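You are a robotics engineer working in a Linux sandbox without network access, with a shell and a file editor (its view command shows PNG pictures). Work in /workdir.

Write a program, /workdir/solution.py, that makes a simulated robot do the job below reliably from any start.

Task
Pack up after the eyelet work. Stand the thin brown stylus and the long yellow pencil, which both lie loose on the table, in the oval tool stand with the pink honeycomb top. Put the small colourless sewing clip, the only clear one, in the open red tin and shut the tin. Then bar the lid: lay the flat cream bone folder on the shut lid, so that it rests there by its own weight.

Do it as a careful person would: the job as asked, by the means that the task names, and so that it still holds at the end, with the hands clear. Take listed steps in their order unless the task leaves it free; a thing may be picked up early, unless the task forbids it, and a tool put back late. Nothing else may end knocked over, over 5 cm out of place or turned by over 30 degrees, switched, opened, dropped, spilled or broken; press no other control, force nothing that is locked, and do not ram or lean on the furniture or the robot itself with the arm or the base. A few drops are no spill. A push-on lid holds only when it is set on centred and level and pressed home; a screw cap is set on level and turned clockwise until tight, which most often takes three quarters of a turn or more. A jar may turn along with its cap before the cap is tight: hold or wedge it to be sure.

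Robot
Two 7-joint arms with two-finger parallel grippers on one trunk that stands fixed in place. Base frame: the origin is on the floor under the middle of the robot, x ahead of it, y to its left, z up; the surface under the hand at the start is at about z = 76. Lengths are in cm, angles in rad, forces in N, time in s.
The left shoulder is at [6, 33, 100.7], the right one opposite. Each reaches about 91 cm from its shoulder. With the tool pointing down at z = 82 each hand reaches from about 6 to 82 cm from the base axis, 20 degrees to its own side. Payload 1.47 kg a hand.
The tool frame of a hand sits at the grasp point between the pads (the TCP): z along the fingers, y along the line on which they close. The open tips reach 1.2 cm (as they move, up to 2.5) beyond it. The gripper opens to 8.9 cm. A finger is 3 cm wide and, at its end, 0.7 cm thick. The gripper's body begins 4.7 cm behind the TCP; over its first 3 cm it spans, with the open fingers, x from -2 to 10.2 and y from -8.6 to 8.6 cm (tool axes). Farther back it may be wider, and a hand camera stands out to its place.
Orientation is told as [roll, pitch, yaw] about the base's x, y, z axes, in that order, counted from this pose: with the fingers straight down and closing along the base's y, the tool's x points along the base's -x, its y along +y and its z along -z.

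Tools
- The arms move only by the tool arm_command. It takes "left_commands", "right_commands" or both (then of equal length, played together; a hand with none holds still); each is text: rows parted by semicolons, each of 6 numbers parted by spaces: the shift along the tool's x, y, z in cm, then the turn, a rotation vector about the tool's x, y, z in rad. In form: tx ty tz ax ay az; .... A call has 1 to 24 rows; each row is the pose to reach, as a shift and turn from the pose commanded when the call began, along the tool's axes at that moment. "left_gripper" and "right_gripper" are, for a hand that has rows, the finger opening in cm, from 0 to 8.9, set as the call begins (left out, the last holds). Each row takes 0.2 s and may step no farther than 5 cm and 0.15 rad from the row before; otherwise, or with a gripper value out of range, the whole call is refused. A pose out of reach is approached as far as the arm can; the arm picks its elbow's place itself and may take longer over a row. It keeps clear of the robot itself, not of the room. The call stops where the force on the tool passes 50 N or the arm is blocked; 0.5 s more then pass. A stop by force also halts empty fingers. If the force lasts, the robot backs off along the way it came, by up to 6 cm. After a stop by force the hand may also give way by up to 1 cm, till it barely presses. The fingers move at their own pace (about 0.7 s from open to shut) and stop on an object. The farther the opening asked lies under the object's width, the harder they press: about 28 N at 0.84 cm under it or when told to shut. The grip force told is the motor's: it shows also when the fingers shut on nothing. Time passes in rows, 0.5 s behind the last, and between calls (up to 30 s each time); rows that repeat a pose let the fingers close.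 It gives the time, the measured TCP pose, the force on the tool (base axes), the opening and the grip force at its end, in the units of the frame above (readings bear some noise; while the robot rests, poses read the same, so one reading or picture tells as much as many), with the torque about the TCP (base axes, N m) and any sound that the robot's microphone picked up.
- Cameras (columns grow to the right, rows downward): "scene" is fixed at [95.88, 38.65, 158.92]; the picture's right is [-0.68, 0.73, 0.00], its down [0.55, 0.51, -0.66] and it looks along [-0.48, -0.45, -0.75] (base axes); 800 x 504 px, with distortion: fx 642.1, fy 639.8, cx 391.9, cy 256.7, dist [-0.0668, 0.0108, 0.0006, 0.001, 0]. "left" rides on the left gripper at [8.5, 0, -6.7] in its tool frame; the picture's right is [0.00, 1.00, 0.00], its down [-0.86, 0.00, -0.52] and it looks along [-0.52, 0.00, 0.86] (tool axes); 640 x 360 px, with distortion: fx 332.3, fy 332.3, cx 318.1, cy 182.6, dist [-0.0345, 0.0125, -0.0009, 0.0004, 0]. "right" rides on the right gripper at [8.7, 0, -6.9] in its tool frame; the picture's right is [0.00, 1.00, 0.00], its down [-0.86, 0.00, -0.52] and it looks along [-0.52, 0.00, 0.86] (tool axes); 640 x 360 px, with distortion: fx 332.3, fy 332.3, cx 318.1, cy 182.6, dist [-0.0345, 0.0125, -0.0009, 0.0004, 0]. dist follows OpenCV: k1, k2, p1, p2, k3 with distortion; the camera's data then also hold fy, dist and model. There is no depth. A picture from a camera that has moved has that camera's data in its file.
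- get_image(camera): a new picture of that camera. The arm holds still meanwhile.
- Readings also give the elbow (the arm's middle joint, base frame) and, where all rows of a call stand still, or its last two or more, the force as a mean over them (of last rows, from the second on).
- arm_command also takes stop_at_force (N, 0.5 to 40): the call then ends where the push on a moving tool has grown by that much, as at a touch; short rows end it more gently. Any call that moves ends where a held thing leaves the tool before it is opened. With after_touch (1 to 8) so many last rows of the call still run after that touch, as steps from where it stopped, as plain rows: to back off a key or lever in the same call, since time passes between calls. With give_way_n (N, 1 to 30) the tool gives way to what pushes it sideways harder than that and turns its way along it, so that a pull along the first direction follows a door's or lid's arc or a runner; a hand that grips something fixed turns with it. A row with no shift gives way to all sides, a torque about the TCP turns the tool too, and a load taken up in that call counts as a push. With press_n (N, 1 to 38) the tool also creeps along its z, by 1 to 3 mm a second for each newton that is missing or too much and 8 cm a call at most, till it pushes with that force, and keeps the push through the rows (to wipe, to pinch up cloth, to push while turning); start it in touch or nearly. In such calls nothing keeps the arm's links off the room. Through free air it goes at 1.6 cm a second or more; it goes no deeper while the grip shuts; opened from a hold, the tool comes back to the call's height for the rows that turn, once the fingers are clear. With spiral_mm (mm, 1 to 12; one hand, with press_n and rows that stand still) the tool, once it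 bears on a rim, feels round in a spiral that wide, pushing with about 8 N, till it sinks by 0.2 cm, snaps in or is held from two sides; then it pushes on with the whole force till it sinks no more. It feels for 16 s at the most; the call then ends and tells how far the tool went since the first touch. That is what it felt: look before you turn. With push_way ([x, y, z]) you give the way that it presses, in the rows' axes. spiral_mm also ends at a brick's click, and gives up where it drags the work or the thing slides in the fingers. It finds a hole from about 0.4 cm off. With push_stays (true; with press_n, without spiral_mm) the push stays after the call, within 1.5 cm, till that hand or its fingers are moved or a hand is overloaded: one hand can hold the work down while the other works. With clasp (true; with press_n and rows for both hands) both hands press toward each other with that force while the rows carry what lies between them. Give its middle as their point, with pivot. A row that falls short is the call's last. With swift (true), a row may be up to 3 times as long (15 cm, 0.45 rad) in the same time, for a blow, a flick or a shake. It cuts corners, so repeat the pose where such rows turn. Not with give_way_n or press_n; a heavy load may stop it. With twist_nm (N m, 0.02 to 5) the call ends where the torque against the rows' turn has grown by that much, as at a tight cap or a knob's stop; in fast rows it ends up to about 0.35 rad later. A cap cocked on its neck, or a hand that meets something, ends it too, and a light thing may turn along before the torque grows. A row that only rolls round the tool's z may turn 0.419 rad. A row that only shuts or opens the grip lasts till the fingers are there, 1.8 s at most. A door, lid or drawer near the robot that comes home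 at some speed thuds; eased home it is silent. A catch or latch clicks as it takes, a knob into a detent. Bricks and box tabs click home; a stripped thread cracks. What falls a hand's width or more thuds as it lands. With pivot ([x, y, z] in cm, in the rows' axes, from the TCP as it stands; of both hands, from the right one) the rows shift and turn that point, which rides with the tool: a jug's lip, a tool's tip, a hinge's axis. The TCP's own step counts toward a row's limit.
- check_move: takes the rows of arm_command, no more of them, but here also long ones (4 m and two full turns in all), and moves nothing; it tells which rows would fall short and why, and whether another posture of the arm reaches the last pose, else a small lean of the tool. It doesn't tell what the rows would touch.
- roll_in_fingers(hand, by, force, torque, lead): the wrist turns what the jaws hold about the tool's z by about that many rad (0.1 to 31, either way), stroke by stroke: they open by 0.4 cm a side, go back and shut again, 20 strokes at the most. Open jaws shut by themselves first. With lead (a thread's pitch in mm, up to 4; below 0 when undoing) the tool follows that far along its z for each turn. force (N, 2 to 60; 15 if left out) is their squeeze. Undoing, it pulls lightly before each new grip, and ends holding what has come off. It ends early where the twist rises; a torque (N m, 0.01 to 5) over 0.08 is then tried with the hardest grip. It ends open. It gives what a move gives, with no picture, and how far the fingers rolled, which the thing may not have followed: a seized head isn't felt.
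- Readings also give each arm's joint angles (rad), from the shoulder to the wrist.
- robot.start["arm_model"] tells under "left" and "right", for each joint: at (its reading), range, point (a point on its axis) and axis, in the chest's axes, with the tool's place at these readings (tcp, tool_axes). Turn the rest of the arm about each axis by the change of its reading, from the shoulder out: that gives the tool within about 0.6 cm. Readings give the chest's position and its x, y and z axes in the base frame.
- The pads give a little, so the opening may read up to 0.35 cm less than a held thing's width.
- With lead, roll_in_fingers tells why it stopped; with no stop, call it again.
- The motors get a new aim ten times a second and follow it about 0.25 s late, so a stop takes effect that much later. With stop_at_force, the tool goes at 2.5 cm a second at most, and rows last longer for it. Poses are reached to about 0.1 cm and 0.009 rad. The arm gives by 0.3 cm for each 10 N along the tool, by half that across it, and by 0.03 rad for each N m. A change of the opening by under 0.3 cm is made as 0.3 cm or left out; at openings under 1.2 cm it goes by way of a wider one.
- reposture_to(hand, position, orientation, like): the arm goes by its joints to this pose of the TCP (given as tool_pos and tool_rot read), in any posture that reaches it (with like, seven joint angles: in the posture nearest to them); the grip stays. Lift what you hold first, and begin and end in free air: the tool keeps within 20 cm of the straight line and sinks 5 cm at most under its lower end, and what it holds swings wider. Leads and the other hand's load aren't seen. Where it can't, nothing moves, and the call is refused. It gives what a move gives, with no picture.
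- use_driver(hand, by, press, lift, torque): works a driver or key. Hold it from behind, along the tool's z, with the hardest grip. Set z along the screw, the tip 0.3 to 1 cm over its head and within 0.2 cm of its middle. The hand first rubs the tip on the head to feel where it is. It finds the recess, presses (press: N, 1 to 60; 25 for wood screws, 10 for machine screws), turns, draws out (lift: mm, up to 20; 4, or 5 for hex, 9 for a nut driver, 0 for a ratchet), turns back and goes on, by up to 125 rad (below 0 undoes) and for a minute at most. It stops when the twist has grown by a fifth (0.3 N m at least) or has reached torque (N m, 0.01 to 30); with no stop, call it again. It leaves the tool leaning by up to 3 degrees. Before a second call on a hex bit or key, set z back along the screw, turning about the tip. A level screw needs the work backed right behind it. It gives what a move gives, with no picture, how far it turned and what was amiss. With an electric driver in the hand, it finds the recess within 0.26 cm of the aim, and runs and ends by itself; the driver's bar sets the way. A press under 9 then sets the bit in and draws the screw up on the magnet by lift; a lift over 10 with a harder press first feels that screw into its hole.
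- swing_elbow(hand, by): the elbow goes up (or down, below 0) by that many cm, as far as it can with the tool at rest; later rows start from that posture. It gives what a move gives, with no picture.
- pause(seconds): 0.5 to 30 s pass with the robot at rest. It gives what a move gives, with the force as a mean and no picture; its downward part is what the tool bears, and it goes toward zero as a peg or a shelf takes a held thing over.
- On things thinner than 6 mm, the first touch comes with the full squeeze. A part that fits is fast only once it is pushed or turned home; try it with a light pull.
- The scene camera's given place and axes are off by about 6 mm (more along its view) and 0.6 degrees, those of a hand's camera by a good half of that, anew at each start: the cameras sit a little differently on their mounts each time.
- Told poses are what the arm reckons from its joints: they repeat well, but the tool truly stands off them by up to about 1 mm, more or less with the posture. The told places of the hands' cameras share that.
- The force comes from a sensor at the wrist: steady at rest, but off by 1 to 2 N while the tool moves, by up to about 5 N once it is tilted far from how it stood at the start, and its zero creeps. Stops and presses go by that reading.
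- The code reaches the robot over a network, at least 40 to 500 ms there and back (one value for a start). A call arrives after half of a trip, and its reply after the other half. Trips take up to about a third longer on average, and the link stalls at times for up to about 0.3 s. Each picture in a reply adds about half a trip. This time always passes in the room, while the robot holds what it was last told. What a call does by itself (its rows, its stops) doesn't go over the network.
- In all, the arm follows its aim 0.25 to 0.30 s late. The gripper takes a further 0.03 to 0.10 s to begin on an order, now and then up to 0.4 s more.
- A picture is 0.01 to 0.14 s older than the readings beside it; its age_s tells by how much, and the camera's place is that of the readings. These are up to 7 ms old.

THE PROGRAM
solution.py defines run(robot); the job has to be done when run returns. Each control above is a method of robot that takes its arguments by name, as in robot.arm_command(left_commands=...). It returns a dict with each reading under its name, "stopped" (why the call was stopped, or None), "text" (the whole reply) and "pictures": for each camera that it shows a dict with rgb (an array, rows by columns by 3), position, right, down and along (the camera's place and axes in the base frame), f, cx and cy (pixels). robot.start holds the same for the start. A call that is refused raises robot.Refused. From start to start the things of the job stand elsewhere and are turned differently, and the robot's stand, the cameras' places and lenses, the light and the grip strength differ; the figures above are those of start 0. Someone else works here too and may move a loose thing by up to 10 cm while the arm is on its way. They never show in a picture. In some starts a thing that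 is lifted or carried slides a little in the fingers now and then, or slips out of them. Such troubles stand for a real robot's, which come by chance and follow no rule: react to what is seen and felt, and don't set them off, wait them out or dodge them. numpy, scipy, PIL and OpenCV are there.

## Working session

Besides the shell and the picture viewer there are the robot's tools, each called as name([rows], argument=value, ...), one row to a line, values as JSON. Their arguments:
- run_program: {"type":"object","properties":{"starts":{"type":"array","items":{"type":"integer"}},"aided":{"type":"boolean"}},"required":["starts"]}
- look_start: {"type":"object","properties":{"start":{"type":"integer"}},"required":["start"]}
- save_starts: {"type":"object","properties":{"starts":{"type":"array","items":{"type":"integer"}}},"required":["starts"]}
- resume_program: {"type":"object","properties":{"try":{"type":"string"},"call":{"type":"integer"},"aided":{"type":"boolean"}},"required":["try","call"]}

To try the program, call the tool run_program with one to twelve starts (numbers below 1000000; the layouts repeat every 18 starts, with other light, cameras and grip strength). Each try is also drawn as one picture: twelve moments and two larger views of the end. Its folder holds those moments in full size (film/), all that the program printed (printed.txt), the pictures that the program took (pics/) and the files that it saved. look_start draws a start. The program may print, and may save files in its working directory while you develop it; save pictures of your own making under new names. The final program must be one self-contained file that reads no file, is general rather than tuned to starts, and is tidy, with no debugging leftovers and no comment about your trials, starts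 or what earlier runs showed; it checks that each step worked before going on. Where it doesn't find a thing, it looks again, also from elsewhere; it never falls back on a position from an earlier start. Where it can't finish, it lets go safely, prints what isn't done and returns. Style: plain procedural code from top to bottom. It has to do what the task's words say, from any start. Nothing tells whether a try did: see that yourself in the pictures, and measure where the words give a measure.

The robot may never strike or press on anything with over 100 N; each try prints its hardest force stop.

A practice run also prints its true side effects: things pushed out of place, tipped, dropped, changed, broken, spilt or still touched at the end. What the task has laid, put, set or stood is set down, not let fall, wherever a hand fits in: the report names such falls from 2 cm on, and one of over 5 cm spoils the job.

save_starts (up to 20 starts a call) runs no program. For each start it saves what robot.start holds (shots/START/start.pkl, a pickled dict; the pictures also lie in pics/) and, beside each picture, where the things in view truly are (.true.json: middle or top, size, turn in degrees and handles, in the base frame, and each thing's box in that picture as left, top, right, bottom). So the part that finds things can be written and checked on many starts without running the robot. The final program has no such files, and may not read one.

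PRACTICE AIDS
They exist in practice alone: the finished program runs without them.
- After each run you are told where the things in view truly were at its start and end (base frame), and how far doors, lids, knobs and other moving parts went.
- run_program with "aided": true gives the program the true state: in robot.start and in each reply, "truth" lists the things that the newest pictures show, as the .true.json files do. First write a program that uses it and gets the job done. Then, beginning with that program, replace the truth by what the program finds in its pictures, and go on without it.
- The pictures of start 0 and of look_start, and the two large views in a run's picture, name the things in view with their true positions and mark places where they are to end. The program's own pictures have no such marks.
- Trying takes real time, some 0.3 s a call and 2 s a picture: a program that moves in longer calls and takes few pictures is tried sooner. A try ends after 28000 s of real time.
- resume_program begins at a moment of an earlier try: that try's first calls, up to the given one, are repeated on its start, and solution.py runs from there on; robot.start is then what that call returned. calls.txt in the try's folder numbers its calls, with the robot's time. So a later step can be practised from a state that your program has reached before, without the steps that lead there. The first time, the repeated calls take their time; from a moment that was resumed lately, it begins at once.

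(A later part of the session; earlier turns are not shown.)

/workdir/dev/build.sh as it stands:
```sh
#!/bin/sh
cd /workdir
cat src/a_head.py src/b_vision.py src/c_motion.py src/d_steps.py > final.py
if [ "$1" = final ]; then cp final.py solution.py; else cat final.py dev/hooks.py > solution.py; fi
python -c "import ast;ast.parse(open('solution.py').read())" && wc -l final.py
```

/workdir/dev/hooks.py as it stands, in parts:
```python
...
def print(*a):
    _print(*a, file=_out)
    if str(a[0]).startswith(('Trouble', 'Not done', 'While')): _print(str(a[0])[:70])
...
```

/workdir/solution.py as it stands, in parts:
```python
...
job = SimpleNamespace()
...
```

run_program(starts=[220,221,222,223,224,225,226,227,228,229,230,231])

```text
start 220: the program ran to its end; ended at 367 s after 160 calls; force stops 0; side effects: none; picture: runs/053_start220/film.png
truly, at the start (base frame, cm): pencil middle [37.5, -11.8, 76.4], turned -90.0 degrees; tool stand middle [55.0, 2.0, 77.7], turned -90.0 degrees; embossing stylus middle [36.0, 9.1, 76.3], turned -90.0 degrees; sewing clip middle [51.0, 32.0, 76.3], turned -90.0 degrees; eyelet tin middle [50.0, 20.0, 76.5], turned -90.0 degrees; tin lid middle [50.0, 25.4, 80.4], turned to 115.0 degrees (shut 0.0, open 115.0); bone folder middle [73.6, -6.1, 76.5], turned -174.0 degrees; eyelet middle [48.8, 20.0, 76.3], turned -53.0 degrees; eyelet middle [50.0, 22.2, 76.3], turned -53.0 degrees; eyelet middle [50.9, 21.1, 76.3], turned -53.0 degrees; eyelet middle [50.7, 18.9, 76.3], turned -53.0 degrees; eyelet middle [50.3, 17.8, 76.3], turned -53.0 degrees; clip jaw middle [51.0, 31.8, 76.6], turned to -0.0 degrees (shut 0.0, open 32.0); pear card middle [72.5, -11.8, 77.6], turned 23.0 degrees; offcut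 card middle [72.9, -17.1, 76.0], turned 19.0 degrees; glue bottle middle [75.1, 11.4, 78.2], turned 146.0 degrees
truly, at the end (base frame, cm): pencil middle [55.0, -0.8, 83.9], turned 179.0 degrees; tool stand middle [55.0, 2.0, 77.7], turned -90.0 degrees; embossing stylus middle [54.3, 3.9, 83.3], turned -161.0 degrees; eyelet tin middle [50.2, 19.9, 76.5], turned -88.0 degrees; tin lid middle [50.2, 19.9, 77.2], turned to 1.0 degrees (shut 0.0, open 115.0); bone folder middle [50.4, 19.9, 77.6], turned -178.0 degrees; plain gift tag middle [63.3, 46.5, 76.0], turned 121.0 degrees; tag end middle [65.6, 47.9, 76.0], turned to 0.0 degrees (shut 0.0, open 80.0); plain gift tag middle [66.0, 56.2, 76.0], turned 38.0 degrees; title card middle [65.0, -58.0, 76.0], turned -94.0 degrees; tag end middle [67.6, 54.1, 76.0], turned to 0.0 degrees (shut 0.0, open 80.0)
truly, parts that move: tin lid turns from 0 (shut) to 115 (open) degrees: 115 at the start, 0 to 115 on the way, 1 at the end; clip jaw turns from 0 (shut) to 32 (open) degrees: -0 at the start, -0 to 2 on the way, -0 at the end; clip jaw turns from 0 (shut) to 32 (open) degrees: -0 at the start, -0 to -0 on the way, -0 at the end; clip jaw turns from 0 (shut) to 32 (open) degrees: 2 at the start, 2 to 2 on the way, 2 at the end; booklet cover turns from 0 (shut) to 178 (open) degrees: -0 at the start, -0 to -0 on the way, -0 at the end; tag end turns from 0 (shut) to 80 (open) degrees: 0 at the start, 0 to 0 on the way, -0 at the end; pliers handle turns from 0 (shut) to 8 (open) degrees: -0 at the start, -0 to -0 on the way, -0 at the end; clip jaw turns from 0 (shut) to 32 (open) degrees: 0.2 at the start, 0.2 to 0.2 on the way, 0.2 at the end
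Done: stand the stylus in the stand
Done: stand the pencil in the stand
Done: put the clip in the tin
Done: shut the tin
Done: lay the folder on the lid

start 221: the program ran to its end; ended at 343 s after 162 calls; force stops 0; side effects: none; picture: runs/053_start221/film.png
truly, at the start (base frame, cm): pencil middle [42.5, -11.8, 76.4], turned -90.0 degrees; tool stand middle [60.0, 2.0, 77.7], turned -90.0 degrees; embossing stylus middle [41.0, 9.1, 76.3], turned -90.0 degrees; sewing clip middle [56.0, 32.0, 76.3], turned -90.0 degrees; eyelet tin middle [55.0, 20.0, 76.5], turned -90.0 degrees; tin lid middle [55.0, 25.4, 80.4], turned to 115.0 degrees (shut 0.0, open 115.0); bone folder middle [78.6, -6.1, 76.5], turned -174.0 degrees; clip jaw middle [56.0, 31.8, 76.6], turned to -0.0 degrees (shut 0.0, open 32.0); eyelet middle [55.0, 22.2, 76.3], turned -53.0 degrees; eyelet middle [55.9, 21.1, 76.3], turned -53.0 degrees; eyelet middle [53.8, 20.0, 76.3], turned -53.0 degrees; eyelet middle [55.7, 18.9, 76.3], turned -53.0 degrees; eyelet middle [55.3, 17.8, 76.3], turned -53.0 degrees; plain gift tag middle [68.3, 46.5, 76.0], turned 121.0 degrees; tag end middle [70.6, 47.9, 76.0], turned to 0.0 degrees (shut 0.0, open 80.0); pear card middle [77.5, -11.8, 77.6], turned 23.0 degrees
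truly, at the end (base frame, cm): pencil middle [59.8, -0.7, 83.9], turned 176.0 degrees; tool stand middle [60.0, 2.0, 77.7], turned -90.0 degrees; embossing stylus middle [59.2, 4.6, 82.9], turned -165.0 degrees; eyelet tin middle [55.1, 19.8, 76.5], turned -89.0 degrees; tin lid middle [55.1, 19.8, 77.2], turned to 0.8 degrees (shut 0.0, open 115.0); bone folder middle [55.1, 20.0, 77.5], turned -134.0 degrees; plain gift tag middle [68.3, 46.5, 76.0], turned 121.0 degrees; rubber stamp middle [70.0, -46.0, 79.2], turned -80.0 degrees; tag end middle [70.6, 47.9, 76.0], turned to 0.0 degrees (shut 0.0, open 80.0)
truly, parts that move: tin lid turns from 0 (shut) to 115 (open) degrees: 115 at the start, 0.4 to 115 on the way, 0.8 at the end; clip jaw turns from 0 (shut) to 32 (open) degrees: -0 at the start, -0 to 2 on the way, -0 at the end; tag end turns from 0 (shut) to 80 (open) degrees: 0 at the start, 0 to 0 on the way, 0 at the end; clip jaw turns from 0 (shut) to 32 (open) degrees: -0 at the start, -0 to -0 on the way, -0 at the end; clip jaw turns from 0 (shut) to 32 (open) degrees: 2 at the start, 2 to 2 on the way, 2 at the end; booklet cover turns from 0 (shut) to 178 (open) degrees: -0 at the start, -0 to -0 on the way, -0 at the end; pliers handle turns from 0 (shut) to 8 (open) degrees: -0 at the start, -0 to -0 on the way, -0 at the end; clip jaw turns from 0 (shut) to 32 (open) degrees: 0 at the start, 0 to 0 on the way, 0 at the end
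Done: stand the stylus in the stand
Done: stand the pencil in the stand
Done: put the clip in the tin
Done: shut the tin
Done: lay the folder on the lid

start 222: the program ran to its end; ended at 318 s after 154 calls; force stops 0; side effects: none; picture: runs/053_start222/film.png
truly, at the start (base frame, cm): pencil middle [37.5, -21.8, 76.4], turned -90.0 degrees; tool stand middle [55.0, -8.0, 77.7], turned -90.0 degrees; embossing stylus middle [36.0, -0.9, 76.3], turned -90.0 degrees; sewing clip middle [51.0, 22.0, 76.3], turned -90.0 degrees; eyelet tin middle [50.0, 10.0, 76.5], turned -90.0 degrees; tin lid middle [50.0, 15.4, 80.4], turned to 115.0 degrees (shut 0.0, open 115.0); bone folder middle [73.6, -16.1, 76.5], turned -174.0 degrees; clip jaw middle [51.0, 21.8, 76.6], turned to -0.0 degrees (shut 0.0, open 32.0); eyelet middle [50.0, 12.2, 76.3], turned -53.0 degrees; eyelet middle [48.8, 10.0, 76.3], turned -53.0 degrees; eyelet middle [50.9, 11.1, 76.3], turned -53.0 degrees; eyelet middle [50.7, 8.9, 76.3], turned -53.0 degrees; eyelet middle [50.3, 7.8, 76.3], turned -53.0 degrees; plain gift tag middle [63.3, 36.5, 76.0], turned 121.0 degrees; tag end middle [65.6, 37.9, 76.0], turned to 0.0 degrees (shut 0.0, open 80.0); clip jaw middle [71.9, 5.2, 76.8], turned to 2.0 degrees (shut 0.0, open 32.0)
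truly, at the end (base frame, cm): pencil middle [55.1, -10.8, 83.9], turned 166.0 degrees; tool stand middle [55.0, -8.0, 77.7], turned -90.0 degrees; embossing stylus middle [54.2, -5.4, 82.9], turned 173.0 degrees; eyelet tin middle [50.1, 9.9, 76.5], turned -90.0 degrees; tin lid middle [50.1, 9.9, 77.2], turned to 1.1 degrees (shut 0.0, open 115.0); bone folder middle [50.0, 10.1, 77.6], turned -134.0 degrees; plain gift tag middle [63.3, 36.5, 76.0], turned 121.0 degrees; tag end middle [65.6, 37.9, 76.0], turned to 0.0 degrees (shut 0.0, open 80.0); plain gift tag middle [66.0, 46.2, 76.0], turned 38.0 degrees; tag end middle [67.6, 44.1, 76.0], turned to 0.0 degrees (shut 0.0, open 80.0); album page middle [67.5, 56.5, 76.0], turned -73.0 degrees
truly, parts that move: tin lid turns from 0 (shut) to 115 (open) degrees: 115 at the start, 0.1 to 115 on the way, 1.1 at the end; clip jaw turns from 0 (shut) to 32 (open) degrees: -0 at the start, -0 to -0 on the way, -0 at the end; tag end turns from 0 (shut) to 80 (open) degrees: 0 at the start, 0 to 0 on the way, -0 at the end; clip jaw turns from 0 (shut) to 32 (open) degrees: 2 at the start, 2 to 2 on the way, 2 at the end; clip jaw turns from 0 (shut) to 32 (open) degrees: -0 at the start, -0 to 2 on the way, -0 at the end; tag end turns from 0 (shut) to 80 (open) degrees: 0 at the start, 0 to 0 on the way, 0 at the end; tag end turns from 0 (shut) to 80 (open) degrees: 0 at the start, 0 to 0 on the way, 0 at the end; booklet cover turns from 0 (shut) to 178 (open) degrees: -0 at the start, -0 to -0 on the way, -0 at the end
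Done: stand the stylus in the stand
Done: stand the pencil in the stand
Done: put the clip in the tin
Done: shut the tin
Done: lay the folder on the lid

start 223: the program ran to its end; ended at 352 s after 173 calls; force stops 0; side effects: none; picture: runs/053_start223/film.png
truly, at the start (base frame, cm): pencil middle [37.5, -26.8, 76.4], turned -90.0 degrees; tool stand middle [55.0, -13.0, 77.7], turned -90.0 degrees; embossing stylus middle [36.0, -5.9, 76.3], turned -90.0 degrees; sewing clip middle [51.0, 17.0, 76.3], turned -90.0 degrees; eyelet tin middle [50.0, 5.0, 76.5], turned -90.0 degrees; tin lid middle [50.0, 10.4, 80.4], turned to 115.0 degrees (shut 0.0, open 115.0); bone folder middle [73.6, -21.1, 76.5], turned -174.0 degrees; eyelet middle [50.3, 2.8, 76.3], turned -53.0 degrees; clip jaw middle [51.0, 16.8, 76.6], turned to -0.0 degrees (shut 0.0, open 32.0); eyelet middle [50.7, 3.9, 76.3], turned -53.0 degrees; eyelet middle [50.0, 7.2, 76.3], turned -53.0 degrees; eyelet middle [48.8, 5.0, 76.3], turned -53.0 degrees; eyelet middle [50.9, 6.1, 76.3], turned -53.0 degrees; pear card middle [72.5, -26.8, 77.6], turned 23.0 degrees; glue bottle middle [75.1, -3.6, 78.2], turned 146.0 degrees; clip jaw middle [71.9, 0.2, 76.8], turned to 2.0 degrees (shut 0.0, open 32.0)
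truly, at the end (base frame, cm): pencil middle [55.1, -15.9, 83.9], turned 158.0 degrees; tool stand middle [55.0, -13.0, 77.7], turned -90.0 degrees; embossing stylus middle [54.3, -10.3, 82.9], turned 171.0 degrees; eyelet tin middle [50.0, 4.9, 76.5], turned -89.0 degrees; tin lid middle [50.0, 4.9, 77.2], turned to 1.1 degrees (shut 0.0, open 115.0); bone folder middle [50.2, 5.2, 77.6], turned -135.0 degrees; plain gift tag middle [63.3, 31.5, 76.0], turned 121.0 degrees; rubber stamp middle [65.0, -61.0, 79.2], turned -80.0 degrees; pear card middle [72.4, -26.6, 77.6], turned 22.0 degrees
truly, parts that move: tin lid turns from 0 (shut) to 115 (open) degrees: 115 at the start, 0.1 to 115 on the way, 1.1 at the end; clip jaw turns from 0 (shut) to 32 (open) degrees: -0 at the start, -0 to -0 on the way, -0 at the end; clip jaw turns from 0 (shut) to 32 (open) degrees: 2 at the start, 2 to 2 on the way, 2 at the end; clip jaw turns from 0 (shut) to 32 (open) degrees: -0 at the start, -0 to 2 on the way, -0 at the end; tag end turns from 0 (shut) to 80 (open) degrees: 0 at the start, 0 to 0 on the way, -0 at the end; tag end turns from 0 (shut) to 80 (open) degrees: 0 at the start, 0 to 0 on the way, 0 at the end; tag end turns from 0 (shut) to 80 (open) degrees: 0 at the start, 0 to 0 on the way, 0 at the end; booklet cover turns from 0 (shut) to 178 (open) degrees: -0 at the start, -0 to -0 on the way, -0 at the end
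Done: stand the stylus in the stand
Done: stand the pencil in the stand
Trouble: the fingers have lost the clip
Done: put the clip in the tin
Done: shut the tin
Done: lay the folder on the lid

start 224: the program ran to its end; ended at 339 s after 171 calls; force stops 0; side effects: none; picture: runs/053_start224/film.png
truly, at the start (base frame, cm): pencil middle [32.5, -21.7, 76.4], turned -90.0 degrees; tool stand middle [50.0, -8.0, 77.7], turned -90.0 degrees; embossing stylus middle [31.0, -0.9, 76.3], turned -90.0 degrees; sewing clip middle [46.0, 22.0, 76.3], turned -90.0 degrees; eyelet tin middle [45.0, 10.0, 76.5], turned -90.0 degrees; tin lid middle [45.0, 15.4, 80.4], turned to 115.0 degrees (shut 0.0, open 115.0); bone folder middle [68.6, -16.1, 76.5], turned -174.0 degrees; clip jaw middle [46.0, 21.8, 76.6], turned to -0.0 degrees (shut 0.0, open 32.0); eyelet middle [45.0, 12.2, 76.3], turned -53.0 degrees; eyelet middle [45.9, 11.1, 76.3], turned -53.0 degrees; eyelet middle [43.8, 10.0, 76.3], turned -53.0 degrees; eyelet middle [45.7, 8.9, 76.3], turned -53.0 degrees; eyelet middle [45.3, 7.8, 76.3], turned -53.0 degrees; plain gift tag middle [58.2, 36.5, 76.0], turned 121.0 degrees; tag end middle [60.6, 37.9, 76.0], turned to 0.0 degrees (shut 0.0, open 80.0); clip jaw middle [66.9, 5.2, 76.8], turned to 2.0 degrees (shut 0.0, open 32.0)
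truly, at the end (base frame, cm): pencil middle [50.0, -10.9, 83.9], turned 171.0 degrees; tool stand middle [50.0, -8.0, 77.7], turned -90.0 degrees; embossing stylus middle [49.1, -5.3, 82.9], turned -161.0 degrees; eyelet tin middle [44.9, 9.8, 76.5], turned -90.0 degrees; tin lid middle [44.9, 9.8, 77.2], turned to 1.0 degrees (shut 0.0, open 115.0); bone folder middle [45.1, 9.9, 77.6], turned -136.0 degrees; plain gift tag middle [58.2, 36.5, 76.0], turned 121.0 degrees; tag end middle [60.6, 37.9, 76.0], turned to 0.0 degrees (shut 0.0, open 80.0); plain gift tag middle [61.0, 46.2, 76.0], turned 38.0 degrees; tag end middle [62.6, 44.1, 76.0], turned to 0.0 degrees (shut 0.0, open 80.0); rubber stamp middle [60.0, -56.0, 79.2], turned -80.0 degrees; album page middle [62.5, 56.5, 76.0], turned -73.0 degrees; offcut card middle [67.9, -27.1, 76.0], turned 19.0 degrees; pear card middle [67.5, -21.6, 77.6], turned 22.0 degrees; garden photo middle [70.5, 38.5, 76.0], turned -109.0 degrees; ruler middle [71.6, -32.1, 76.2], turned -33.0 degrees
truly, parts that move: tin lid turns from 0 (shut) to 115 (open) degrees: 115 at the start, 0.1 to 115 on the way, 1 at the end; clip jaw turns from 0 (shut) to 32 (open) degrees: -0 at the start, -0 to -0 on the way, -0 at the end; tag end turns from 0 (shut) to 80 (open) degrees: 0 at the start, 0 to 0 on the way, -0 at the end; clip jaw turns from 0 (shut) to 32 (open) degrees: 2 at the start, 2 to 2 on the way, 2 at the end; clip jaw turns from 0 (shut) to 32 (open) degrees: -0 at the start, -0 to 2 on the way, -0 at the end; tag end turns from 0 (shut) to 80 (open) degrees: 0 at the start, 0 to 0 on the way, 0 at the end; tag end turns from 0 (shut) to 80 (open) degrees: 0 at the start, 0 to 0 on the way, 0 at the end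; booklet cover turns from 0 (shut) to 178 (open) degrees: -0 at the start, -0 to -0 on the way, -0 at the end
Done: stand the stylus in the stand
Done: stand the pencil in the stand
Done: put the clip in the tin
Done: shut the tin
Done: lay the folder on the lid

start 225: the program ran to its end; ended at 378 s after 173 calls; force stops 0; side effects: none; picture: runs/053_start225/film.png
truly, at the start (base frame, cm): pencil middle [32.5, -16.8, 76.4], turned -90.0 degrees; tool stand middle [50.0, -3.0, 77.7], turned -90.0 degrees; embossing stylus middle [31.0, 4.1, 76.3], turned -90.0 degrees; sewing clip middle [46.0, 27.0, 76.3], turned -90.0 degrees; eyelet tin middle [45.0, 15.0, 76.5], turned -90.0 degrees; tin lid middle [45.0, 20.4, 80.4], turned to 115.0 degrees (shut 0.0, open 115.0); bone folder middle [68.6, -11.1, 76.5], turned -174.0 degrees; clip jaw middle [46.0, 26.8, 76.6], turned to -0.0 degrees (shut 0.0, open 32.0); eyelet middle [45.0, 17.2, 76.3], turned -53.0 degrees; eyelet middle [45.3, 12.8, 76.3], turned -53.0 degrees; eyelet middle [43.8, 15.0, 76.3], turned -53.0 degrees; eyelet middle [45.9, 16.1, 76.3], turned -53.0 degrees; eyelet middle [45.7, 13.9, 76.3], turned -53.0 degrees; pear card middle [67.5, -16.8, 77.6], turned 23.0 degrees; glue bottle middle [70.1, 6.4, 78.2], turned 146.0 degrees; plain gift tag middle [58.3, 41.5, 76.0], turned 121.0 degrees
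truly, at the end (base frame, cm): pencil middle [50.0, -5.9, 83.9], turned 175.0 degrees; tool stand middle [50.0, -3.0, 77.7], turned -90.0 degrees; embossing stylus middle [49.3, -0.3, 82.9], turned -155.0 degrees; eyelet tin middle [44.9, 15.0, 76.5], turned -90.0 degrees; tin lid middle [44.9, 15.0, 77.2], turned to 0.8 degrees (shut 0.0, open 115.0); bone folder middle [45.1, 15.0, 77.6], turned -180.0 degrees; rubber stamp middle [60.0, -51.0, 79.2], turned -80.0 degrees; title card middle [60.0, -63.0, 76.0], turned -94.0 degrees; eraser middle [71.0, -47.0, 76.6], turned -20.0 degrees; pear card middle [67.5, -16.8, 77.6], turned 23.0 degrees
truly, parts that move: tin lid turns from 0 (shut) to 115 (open) degrees: 115 at the start, 0.5 to 115 on the way, 0.8 at the end; clip jaw turns from 0 (shut) to 32 (open) degrees: -0 at the start, -0 to 2 on the way, -0 at the end; clip jaw turns from 0 (shut) to 32 (open) degrees: -0 at the start, -0 to -0 on the way, -0 at the end; clip jaw turns from 0 (shut) to 32 (open) degrees: 2 at the start, 2 to 2 on the way, 2 at the end; tag end turns from 0 (shut) to 80 (open) degrees: 0 at the start, 0 to 0 on the way, -0 at the end; booklet cover turns from 0 (shut) to 178 (open) degrees: -0 at the start, -0 to -0 on the way, -0 at the end; pliers handle turns from 0 (shut) to 8 (open) degrees: -0 at the start, -0 to -0 on the way, -0 at the end; clip jaw turns from 0 (shut) to 32 (open) degrees: -0 at the start, -0 to -0 on the way, -0 at the end
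Done: stand the stylus in the stand
Done: stand the pencil in the stand
Trouble: the fingers have lost the clip
Done: put the clip in the tin
Done: shut the tin
Done: lay the folder on the lid

start 226: the program ran to its end; ended at 330 s after 157 calls; force stops 0; side effects: none; picture: runs/053_start226/film.png
truly, at the start (base frame, cm): pencil middle [47.5, -16.8, 76.4], turned -90.0 degrees; tool stand middle [65.0, -3.0, 77.7], turned -90.0 degrees; embossing stylus middle [46.0, 4.1, 76.3], turned -90.0 degrees; sewing clip middle [61.0, 27.0, 76.3], turned -90.0 degrees; eyelet tin middle [60.0, 15.0, 76.5], turned -90.0 degrees; tin lid middle [60.0, 20.4, 80.4], turned to 115.0 degrees (shut 0.0, open 115.0); bone folder middle [83.6, -11.1, 76.5], turned -174.0 degrees; eyelet middle [58.8, 15.0, 76.3], turned -53.0 degrees; eyelet middle [60.0, 17.2, 76.3], turned -53.0 degrees; clip jaw middle [61.0, 26.8, 76.6], turned to -0.0 degrees (shut 0.0, open 32.0); eyelet middle [60.9, 16.1, 76.3], turned -53.0 degrees; eyelet middle [60.7, 13.9, 76.3], turned -53.0 degrees; eyelet middle [60.3, 12.8, 76.3], turned -53.0 degrees
truly, at the end (base frame, cm): pencil middle [65.1, -5.7, 83.9], turned 167.0 degrees; tool stand middle [65.0, -3.0, 77.7], turned -90.0 degrees; embossing stylus middle [64.1, -0.3, 82.8], turned -165.0 degrees; eyelet tin middle [60.0, 14.8, 76.5], turned -90.0 degrees; tin lid middle [60.0, 14.8, 77.2], turned to 1.0 degrees (shut 0.0, open 115.0); bone folder middle [59.9, 15.0, 77.6], turned -134.0 degrees
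truly, parts that move: tin lid turns from 0 (shut) to 115 (open) degrees: 115 at the start, 0.1 to 115 on the way, 1 at the end; clip jaw turns from 0 (shut) to 32 (open) degrees: -0 at the start, -0 to 2 on the way, -0 at the end; clip jaw turns from 0 (shut) to 32 (open) degrees: -0 at the start, -0 to -0 on the way, -0 at the end; clip jaw turns from 0 (shut) to 32 (open) degrees: 2 at the start, 2 to 2 on the way, 2 at the end; booklet cover turns from 0 (shut) to 178 (open) degrees: -0 at the start, -0 to -0 on the way, -0 at the end; pliers handle turns from 0 (shut) to 8 (open) degrees: -0 at the start, -0 to -0 on the way, -0 at the end; tag end turns from 0 (shut) to 80 (open) degrees: 0 at the start, 0 to 0 on the way, 0 at the end; clip jaw turns from 0 (shut) to 32 (open) degrees: -0 at the start, -0 to -0 on the way, -0 at the end
Done: stand the stylus in the stand
Done: stand the pencil in the stand
Done: put the clip in the tin
Done: shut the tin
Done: lay the folder on the lid

start 227: the program ran to its end; ended at 322 s after 156 calls; force stops 0; side effects: none; picture: runs/053_start227/film.png
truly, at the start (base frame, cm): pencil middle [37.5, -21.8, 76.4], turned -90.0 degrees; tool stand middle [55.0, -8.0, 77.7], turned -90.0 degrees; embossing stylus middle [36.0, -0.9, 76.3], turned -90.0 degrees; sewing clip middle [51.0, 22.0, 76.3], turned -90.0 degrees; eyelet tin middle [50.0, 10.0, 76.5], turned -90.0 degrees; tin lid middle [50.0, 15.4, 80.4], turned to 115.0 degrees (shut 0.0, open 115.0); bone folder middle [73.6, -16.1, 76.5], turned -174.0 degrees; eyelet middle [48.8, 10.0, 76.3], turned -53.0 degrees; eyelet middle [50.0, 12.2, 76.3], turned -53.0 degrees; clip jaw middle [51.0, 21.8, 76.6], turned to -0.0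 degrees (shut 0.0, open 32.0); eyelet middle [50.9, 11.1, 76.3], turned -53.0 degrees; eyelet middle [50.7, 8.9, 76.3], turned -53.0 degrees; eyelet middle [50.3, 7.8, 76.3], turned -53.0 degrees; pear card middle [72.5, -21.8, 77.6], turned 23.0 degrees; offcut card middle [72.9, -27.1, 76.0], turned 19.0 degrees
truly, at the end (base frame, cm): pencil middle [55.0, -10.8, 83.9], turned 164.0 degrees; tool stand middle [55.0, -8.0, 77.7], turned -90.0 degrees; embossing stylus middle [54.3, -5.4, 82.9], turned 177.0 degrees; eyelet tin middle [50.0, 10.0, 76.5], turned -90.0 degrees; tin lid middle [50.0, 10.0, 77.2], turned to 1.1 degrees (shut 0.0, open 115.0); bone folder middle [50.2, 10.1, 77.6], turned -136.0 degrees; plain gift tag middle [63.3, 36.5, 76.0], turned 121.0 degrees; tag end middle [65.6, 37.9, 76.0], turned to 0.0 degrees (shut 0.0, open 80.0); plain gift tag middle [66.0, 46.2, 76.0], turned 38.0 degrees; tag end middle [67.6, 44.1, 76.0], turned to 0.0 degrees (shut 0.0, open 80.0); rubber stamp middle [65.0, -56.0, 79.2], turned -80.0 degrees; album page middle [67.5, 56.5, 76.0], turned -73.0 degrees
truly, parts that move: tin lid turns from 0 (shut) to 115 (open) degrees: 115 at the start, 0.1 to 115 on the way, 1.1 at the end; clip jaw turns from 0 (shut) to 32 (open) degrees: -0 at the start, -0 to 2 on the way, -0 at the end; clip jaw turns from 0 (shut) to 32 (open) degrees: -0 at the start, -0 to -0 on the way, -0 at the end; clip jaw turns from 0 (shut) to 32 (open) degrees: 2 at the start, 2 to 2 on the way, 2 at the end; tag end turns from 0 (shut) to 80 (open) degrees: 0 at the start, 0 to 0 on the way, -0 at the end; tag end turns from 0 (shut) to 80 (open) degrees: 0 at the start, 0 to 0 on the way, 0 at the end; tag end turns from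 0 (shut) to 80 (open) degrees: 0 at the start, 0 to 0 on the way, 0 at the end; booklet cover turns from 0 (shut) to 178 (open) degrees: -0 at the start, -0 to -0 on the way, -0 at the end
Done: stand the stylus in the stand
Done: stand the pencil in the stand
Done: put the clip in the tin
Done: shut the tin
Done: lay the folder on the lid

start 228: the program ran to its end; ended at 326 s after 153 calls; force stops 0; side effects: none; picture: runs/053_start228/film.png
truly, at the start (base frame, cm): pencil middle [47.5, -31.8, 76.4], turned -90.0 degrees; tool stand middle [65.0, -18.0, 77.7], turned -90.0 degrees; embossing stylus middle [46.0, -10.9, 76.3], turned -90.0 degrees; sewing clip middle [61.0, 12.0, 76.3], turned -90.0 degrees; eyelet tin middle [60.0, 0.0, 76.5], turned -90.0 degrees; tin lid middle [60.0, 5.4, 80.4], turned to 115.0 degrees (shut 0.0, open 115.0); bone folder middle [83.6, -26.1, 76.5], turned -174.0 degrees; clip jaw middle [61.0, 11.8, 76.6], turned to -0.0 degrees (shut 0.0, open 32.0); eyelet middle [60.0, 2.2, 76.3], turned -53.0 degrees; eyelet middle [58.8, 0.0, 76.3], turned -53.0 degrees; eyelet middle [60.9, 1.1, 76.3], turned -53.0 degrees; eyelet middle [60.7, -1.1, 76.3], turned -53.0 degrees; eyelet middle [60.3, -2.2, 76.3], turned -53.0 degrees; plain gift tag middle [73.3, 26.5, 76.0], turned 121.0 degrees; tag end middle [75.6, 27.9, 76.0], turned to 0.0 degrees (shut 0.0, open 80.0)
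truly, at the end (base frame, cm): pencil middle [65.1, -20.9, 83.9], turned 158.0 degrees; tool stand middle [65.0, -18.0, 77.7], turned -90.0 degrees; embossing stylus middle [65.1, -15.5, 82.9], turned 179.0 degrees; sewing clip middle [62.0, -1.6, 76.7], turned -91.0 degrees; eyelet tin middle [60.0, -0.1, 76.5], turned -90.0 degrees; tin lid middle [60.0, -0.1, 77.2], turned to 1.1 degrees (shut 0.0, open 115.0); bone folder middle [60.0, -0.1, 77.6], turned 179.0 degrees
truly, parts that move: tin lid turns from 0 (shut) to 115 (open) degrees: 115 at the start, 0.1 to 115 on the way, 1.1 at the end; clip jaw turns from 0 (shut) to 32 (open) degrees: -0 at the start, -0 to 2 on the way, -0 at the end; tag end turns from 0 (shut) to 80 (open) degrees: 0 at the start, 0 to 0 on the way, 0 at the end; clip jaw turns from 0 (shut) to 32 (open) degrees: -0 at the start, -0 to -0 on the way, -0 at the end; clip jaw turns from 0 (shut) to 32 (open) degrees: 2 at the start, 2 to 2 on the way, 2 at the end; booklet cover turns from 0 (shut) to 178 (open) degrees: -0 at the start, -0 to -0 on the way, -0 at the end; pliers handle turns from 0 (shut) to 8 (open) degrees: -0 at the start, -0 to -0 on the way, -0 at the end; tag end turns from 0 (shut) to 80 (open) degrees: 0 at the start, 0 to 0 on the way, 0 at the end
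Done: stand the stylus in the stand
Done: stand the pencil in the stand
Done: put the clip in the tin
Done: shut the tin
Done: lay the folder on the lid

start 229: the program ran to its end; ended at 341 s after 155 calls; force stops 0; side effects: tag manila tipped; strip tipped; strip tipped; chad tipped; scrap manila was pushed out of place; tag manila was pushed out of place; picture: runs/053_start229/film.png
truly, at the start (base frame, cm): pencil middle [47.5, -31.8, 76.4], turned -90.0 degrees; tool stand middle [65.0, -18.0, 77.7], turned -90.0 degrees; embossing stylus middle [46.0, -10.9, 76.3], turned -90.0 degrees; sewing clip middle [61.0, 12.0, 76.3], turned -90.0 degrees; eyelet tin middle [60.0, 0.0, 76.5], turned -90.0 degrees; tin lid middle [60.0, 5.4, 80.4], turned to 115.0 degrees (shut 0.0, open 115.0); bone folder middle [83.6, -26.1, 76.5], turned -174.0 degrees; clip jaw middle [61.0, 11.8, 76.6], turned to -0.0 degrees (shut 0.0, open 32.0); eyelet middle [60.0, 2.2, 76.3], turned -53.0 degrees; eyelet middle [58.8, 0.0, 76.3], turned -53.0 degrees; eyelet middle [60.9, 1.1, 76.3], turned -53.0 degrees; eyelet middle [60.7, -1.1, 76.3], turned -53.0 degrees; eyelet middle [60.3, -2.2, 76.3], turned -53.0 degrees; plain gift tag middle [73.3, 26.5, 76.0], turned 121.0 degrees; tag end middle [75.6, 27.9, 76.0], turned to 0.0 degrees (shut 0.0, open 80.0)
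truly, at the end (base frame, cm): pencil middle [65.0, -20.9, 83.9], turned 157.0 degrees; tool stand middle [65.0, -18.0, 77.7], turned -90.0 degrees; embossing stylus middle [65.2, -15.4, 82.9], turned 164.0 degrees; sewing clip middle [61.6, -1.8, 76.7], turned -89.0 degrees; eyelet tin middle [60.1, -0.1, 76.5], turned -90.0 degrees; tin lid middle [60.1, -0.1, 77.2], turned to 1.0 degrees (shut 0.0, open 115.0); bone folder middle [60.1, -0.1, 77.6], turned 179.0 degrees
truly, parts that move: tin lid turns from 0 (shut) to 115 (open) degrees: 115 at the start, 0.1 to 115 on the way, 1 at the end; clip jaw turns from 0 (shut) to 32 (open) degrees: -0 at the start, -0 to 2 on the way, 2 at the end; tag end turns from 0 (shut) to 80 (open) degrees: 0 at the start, 0 to 0 on the way, 0 at the end; clip jaw turns from 0 (shut) to 32 (open) degrees: -0 at the start, -0 to -0 on the way, -0 at the end; clip jaw turns from 0 (shut) to 32 (open) degrees: 2 at the start, 2 to 2 on the way, 2 at the end; booklet cover turns from 0 (shut) to 178 (open) degrees: -0 at the start, -0 to -0 on the way, -0 at the end; pliers handle turns from 0 (shut) to 8 (open) degrees: -0 at the start, -0 to -0 on the way, -0 at the end; tag end turns from 0 (shut) to 80 (open) degrees: 0 at the start, 0 to 0 on the way, 0 at the end
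Done: stand the stylus in the stand
Done: stand the pencil in the stand
Done: put the clip in the tin
Done: shut the tin
Done: lay the folder on the lid

start 230: the program ran to its end; ended at 362 s after 166 calls; force stops 0; side effects: none; picture: runs/053_start230/film.png
truly, at the start (base frame, cm): pencil middle [32.5, -31.8, 76.4], turned -90.0 degrees; tool stand middle [50.0, -18.0, 77.7], turned -90.0 degrees; embossing stylus middle [31.0, -10.9, 76.3], turned -90.0 degrees; sewing clip middle [46.0, 12.0, 76.3], turned -90.0 degrees; eyelet tin middle [45.0, 0.0, 76.5], turned -90.0 degrees; tin lid middle [45.0, 5.4, 80.4], turned to 115.0 degrees (shut 0.0, open 115.0); bone folder middle [68.6, -26.1, 76.5], turned -174.0 degrees; clip jaw middle [46.0, 11.8, 76.6], turned to -0.0 degrees (shut 0.0, open 32.0); eyelet middle [45.0, 2.2, 76.3], turned -53.0 degrees; eyelet middle [43.8, 0.0, 76.3], turned -53.0 degrees; eyelet middle [45.9, 1.1, 76.3], turned -53.0 degrees; eyelet middle [45.7, -1.1, 76.3], turned -53.0 degrees; eyelet middle [45.3, -2.2, 76.3], turned -53.0 degrees; plain gift tag middle [58.3, 26.5, 76.0], turned 121.0 degrees; tag end middle [60.6, 27.9, 76.0], turned to 0.0 degrees (shut 0.0, open 80.0); pear card middle [67.5, -31.8, 77.6], turned 23.0 degrees
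truly, at the end (base frame, cm): pencil middle [50.1, -20.9, 83.9], turned 134.0 degrees; tool stand middle [50.0, -18.0, 77.7], turned -90.0 degrees; embossing stylus middle [49.3, -15.3, 82.9], turned -171.0 degrees; eyelet tin middle [45.0, -0.1, 76.5], turned -90.0 degrees; tin lid middle [45.0, -0.1, 77.2], turned to 1.1 degrees (shut 0.0, open 115.0); bone folder middle [45.2, 0.3, 77.6], turned -134.0 degrees; plain gift tag middle [58.3, 26.5, 76.0], turned 121.0 degrees; plain gift tag middle [61.0, 36.2, 76.0], turned 38.0 degrees; tag end middle [60.6, 27.9, 76.0], turned to 0.0 degrees (shut 0.0, open 80.0); tag end middle [62.6, 34.1, 76.0], turned to 0.0 degrees (shut 0.0, open 80.0); album page middle [62.5, 46.5, 76.0], turned -73.0 degrees; pear card middle [67.5, -31.7, 77.6], turned 23.0 degrees; offcut card middle [67.9, -37.1, 76.0], turned 19.0 degrees; rubber stamp middle [60.0, -66.0, 79.2], turned -80.0 degrees; garden photo middle [70.5, 28.5, 76.0], turned -109.0 degrees; ruler middle [71.6, -42.1, 76.2], turned -33.0 degrees
truly, parts that move: tin lid turns from 0 (shut) to 115 (open) degrees: 115 at the start, 0.1 to 115 on the way, 1.1 at the end; clip jaw turns from 0 (shut) to 32 (open) degrees: -0 at the start, -0 to 2 on the way, -0 at the end; tag end turns from 0 (shut) to 80 (open) degrees: 0 at the start, 0 to 0 on the way, -0 at the end; tag end turns from 0 (shut) to 80 (open) degrees: 0 at the start, 0 to 0 on the way, 0 at the end; tag end turns from 0 (shut) to 80 (open) degrees: 0 at the start, 0 to 0 on the way, 0 at the end; clip jaw turns from 0 (shut) to 32 (open) degrees: 2 at the start, 2 to 2 on the way, 2 at the end; booklet cover turns from 0 (shut) to 178 (open) degrees: -0 at the start, -0 to -0 on the way, -0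 at the end; clip jaw turns from 0 (shut) to 32 (open) degrees: 2.1 at the start, 2.1 to 2.1 on the way, 2.1 at the end
Done: stand the stylus in the stand
Done: stand the pencil in the stand
Done: put the clip in the tin
Done: shut the tin
Done: lay the folder on the lid

start 231: the program ran to its end; ended at 387 s after 157 calls; force stops 0; side effects: none; picture: runs/053_start231/film.png
truly, at the start (base frame, cm): pencil middle [42.5, -31.8, 76.4], turned -90.0 degrees; tool stand middle [60.0, -18.0, 77.7], turned -90.0 degrees; embossing stylus middle [41.0, -10.9, 76.3], turned -90.0 degrees; sewing clip middle [56.0, 12.0, 76.3], turned -90.0 degrees; eyelet tin middle [55.0, 0.0, 76.5], turned -90.0 degrees; tin lid middle [55.0, 5.4, 80.4], turned to 115.0 degrees (shut 0.0, open 115.0); bone folder middle [78.6, -26.1, 76.5], turned -174.0 degrees; eyelet middle [55.3, -2.2, 76.3], turned -53.0 degrees; eyelet middle [53.8, 0.0, 76.3], turned -53.0 degrees; eyelet middle [55.7, -1.1, 76.3], turned -53.0 degrees; eyelet middle [55.9, 1.1, 76.3], turned -53.0 degrees; eyelet middle [55.0, 2.2, 76.3], turned -53.0 degrees; clip jaw middle [56.0, 11.8, 76.6], turned to -0.0 degrees (shut 0.0, open 32.0); pear card middle [77.5, -31.8, 77.6], turned 23.0 degrees; glue bottle middle [80.1, -8.6, 78.2], turned 146.0 degrees
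truly, at the end (base frame, cm): pencil middle [60.0, -20.8, 83.9], turned 159.0 degrees; tool stand middle [60.0, -18.0, 77.7], turned -90.0 degrees; embossing stylus middle [60.2, -15.4, 82.9], turned 178.0 degrees; sewing clip middle [57.2, -1.9, 76.7], turned -90.0 degrees; eyelet tin middle [55.1, -0.1, 76.5], turned -90.0 degrees; tin lid middle [55.1, -0.1, 77.2], turned to 1.0 degrees (shut 0.0, open 115.0); bone folder middle [55.3, 0.0, 77.6], turned -180.0 degrees; plain gift tag middle [68.3, 26.5, 76.0], turned 121.0 degrees; plain gift tag middle [71.0, 36.2, 76.0], turned 38.0 degrees; tag end middle [70.6, 27.9, 76.0], turned to 0.0 degrees (shut 0.0, open 80.0); tag end middle [72.6, 34.1, 76.0], turned to 0.0 degrees (shut 0.0, open 80.0)
truly, parts that move: tin lid turns from 0 (shut) to 115 (open) degrees: 115 at the start, 0.1 to 115 on the way, 1 at the end; clip jaw turns from 0 (shut) to 32 (open) degrees: -0 at the start, -0 to 2 on the way, -0 at the end; tag end turns from 0 (shut) to 80 (open) degrees: 0 at the start, 0 to 0 on the way, 0 at the end; tag end turns from 0 (shut) to 80 (open) degrees: 0 at the start, 0 to 0 on the way, 0 at the end; tag end turns from 0 (shut) to 80 (open) degrees: 0 at the start, 0 to 0 on the way, 0 at the end; clip jaw turns from 0 (shut) to 32 (open) degrees: -0 at the start, -0 to -0 on the way, -0 at the end; clip jaw turns from 0 (shut) to 32 (open) degrees: 2 at the start, 2 to 2 on the way, 2 at the end; booklet cover turns from 0 (shut) to 178 (open) degrees: -0 at the start, -0 to -0 on the way, -0 at the end
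Done: stand the stylus in the stand
Done: stand the pencil in the stand
Done: put the clip in the tin
Done: shut the tin
Done: lay the folder on the lid
```

View /workdir/runs/053_start229/film.png

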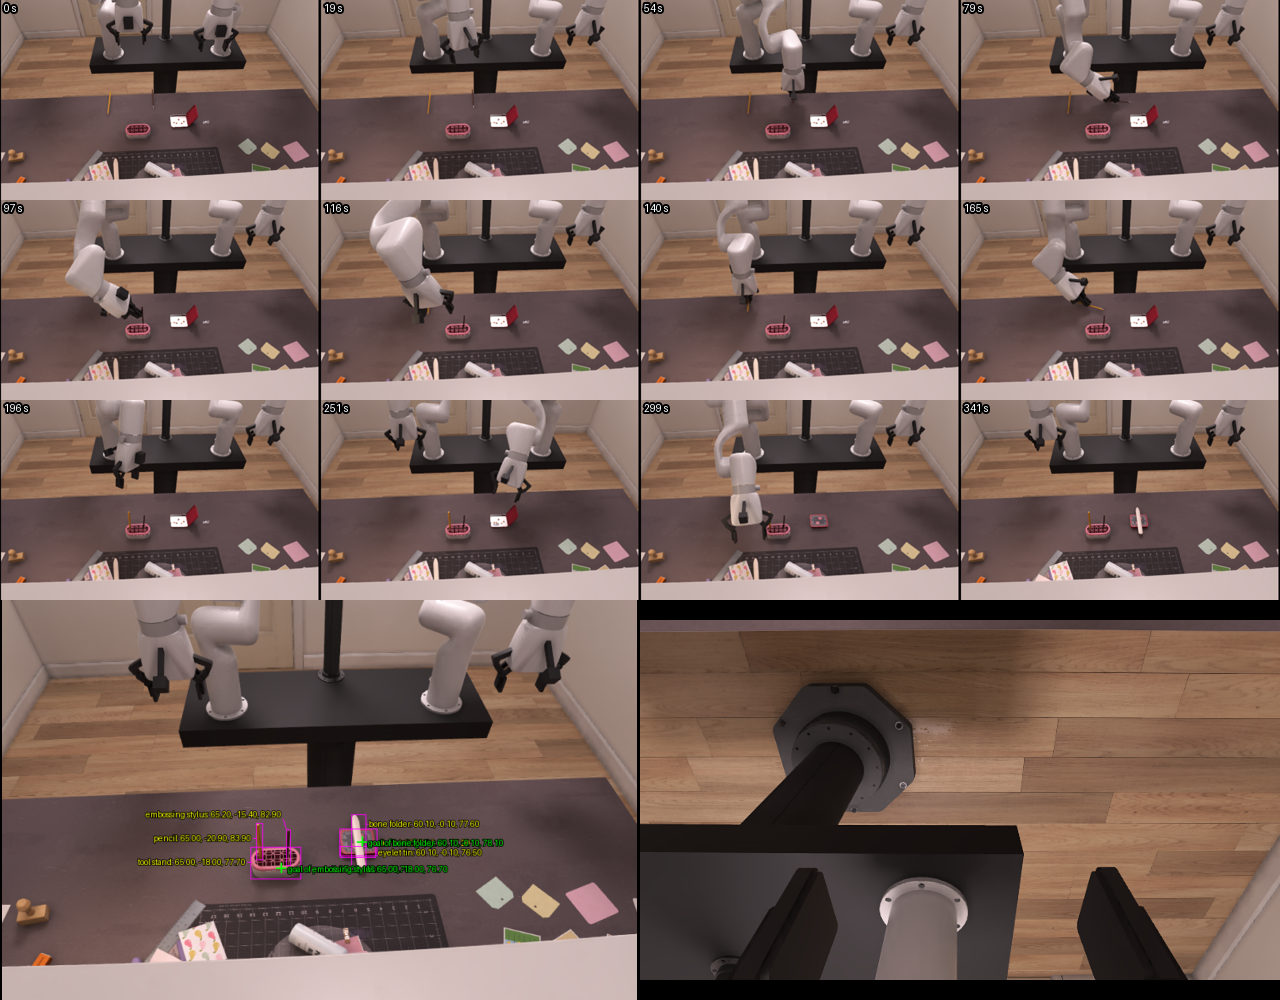

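```bash
cd /workdir; tail -24 runs/053_start229/calls.txt | tr '\n' ';'; ls runs/053_start229/pics | tail -12; ls runs/053_start229/film
```

```text
132 290.2 s get_image;133 292.4 s arm_command;134 295.2 s arm_command;135 298.6 s arm_command;136 298.9 s get_image;137 301.2 s arm_command;138 302.7 s arm_command;139 308.5 s arm_command;140 310.4 s arm_command;141 312.5 s arm_command;142 315.7 s arm_command;143 318.1 s arm_command;144 322.4 s arm_command;145 326.2 s arm_command;146 326.5 s get_image;147 328.1 s arm_command;148 329.2 s arm_command;149 331.3 s arm_command;150 332.5 s arm_command;151 334.0 s arm_command;152 336.1 s arm_command;153 336.3 s get_image;154 337.9 s arm_command;155 341.2 s arm_command;147_left.json
147_left.png
151_right.json
151_right.png
163_right.json
163_right.png
168_right.json
168_right.png
179_right.json
179_right.png
187_right.json
187_right.png
00_0s.png
01_19s.png
02_54s.png
03_79s.png
04_97s.png
05_116s.png
06_140s.png
07_165s.png
08_196s.png
09_251s.png
10_299s.png
11_341s.png
```

```bash
cd /workdir && python - <<'E'
import cv2,numpy as np
a=cv2.imread('runs/053_start229/film/10_299s.png');b=cv2.imread('runs/053_start229/film/11_341s.png');c=cv2.imread('runs/053_start229/film/00_0s.png')
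print(a.shape)
h,w=a.shape[:2]
cr=lambda i:cv2.resize(i[int(h*.7):int(h*.95),int(w*.1):int(w*.6)],(1280,400),interpolation=cv2.INTER_CUBIC)
p=cv2.resize(cv2.imread('runs/053_start229/pics/163_right.png'),(1280,720))
cv2.imwrite('/tmp/v.png',np.vstack([cr(c),cr(b),p]))
E
grep -rn -i 'stir\|explod' dev/*.md notes* 2>/dev/null | head
```

```text
(400, 640, 3)
```

View /tmp/v.png

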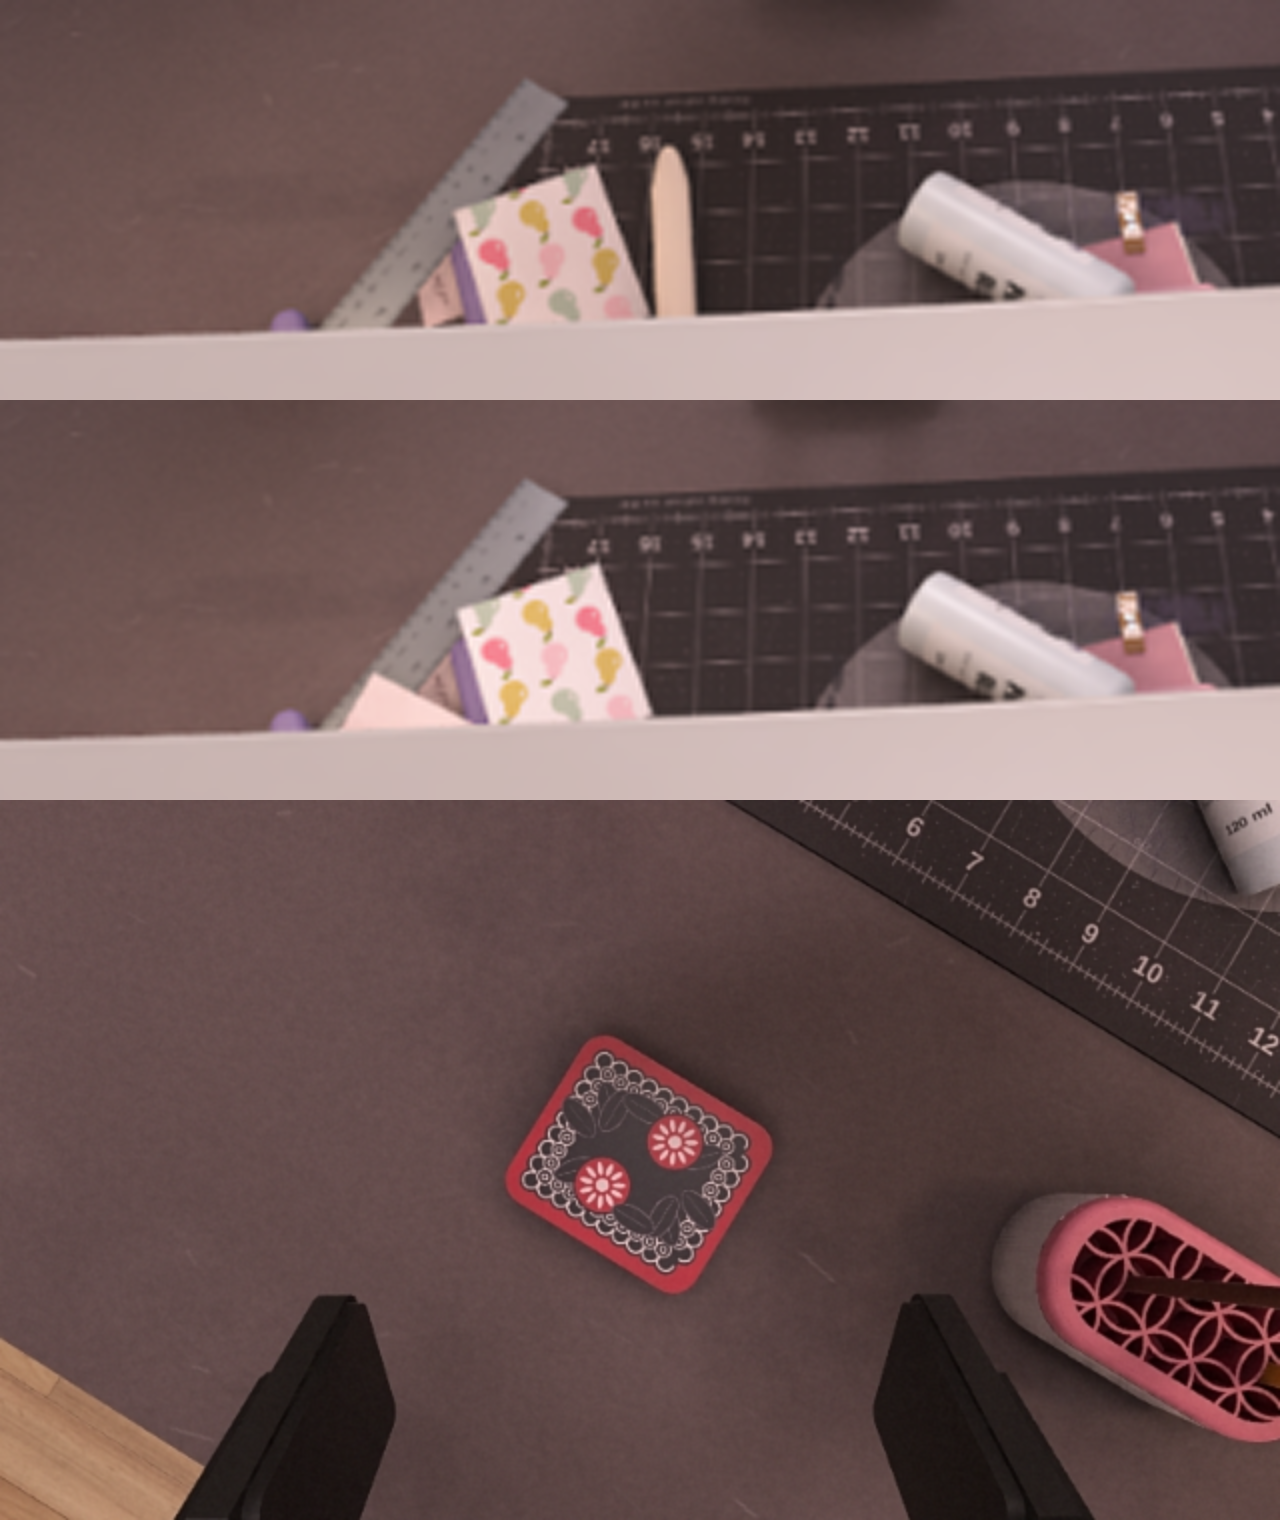

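```bash
cd /workdir && cat > dev/timing.py <<'E'


# ======== practice only: real time of each call
_command4 = command
def command(hand, rows, opening=None, guard=None):
    t0, s0 = _tm.time(), job.now['t']
    try:
        return _command4(hand, rows, opening, guard)
    finally:
        print('      REAL %.1f for %.1f' % (_tm.time() - t0, job.now['t'] - s0))
E
dev/build.sh && python dev/mkresume.py 'runs/050_start44/p31*' 2 >> solution.py && cat dev/timing.py >> solution.py
```

```text
1302 final.py
```

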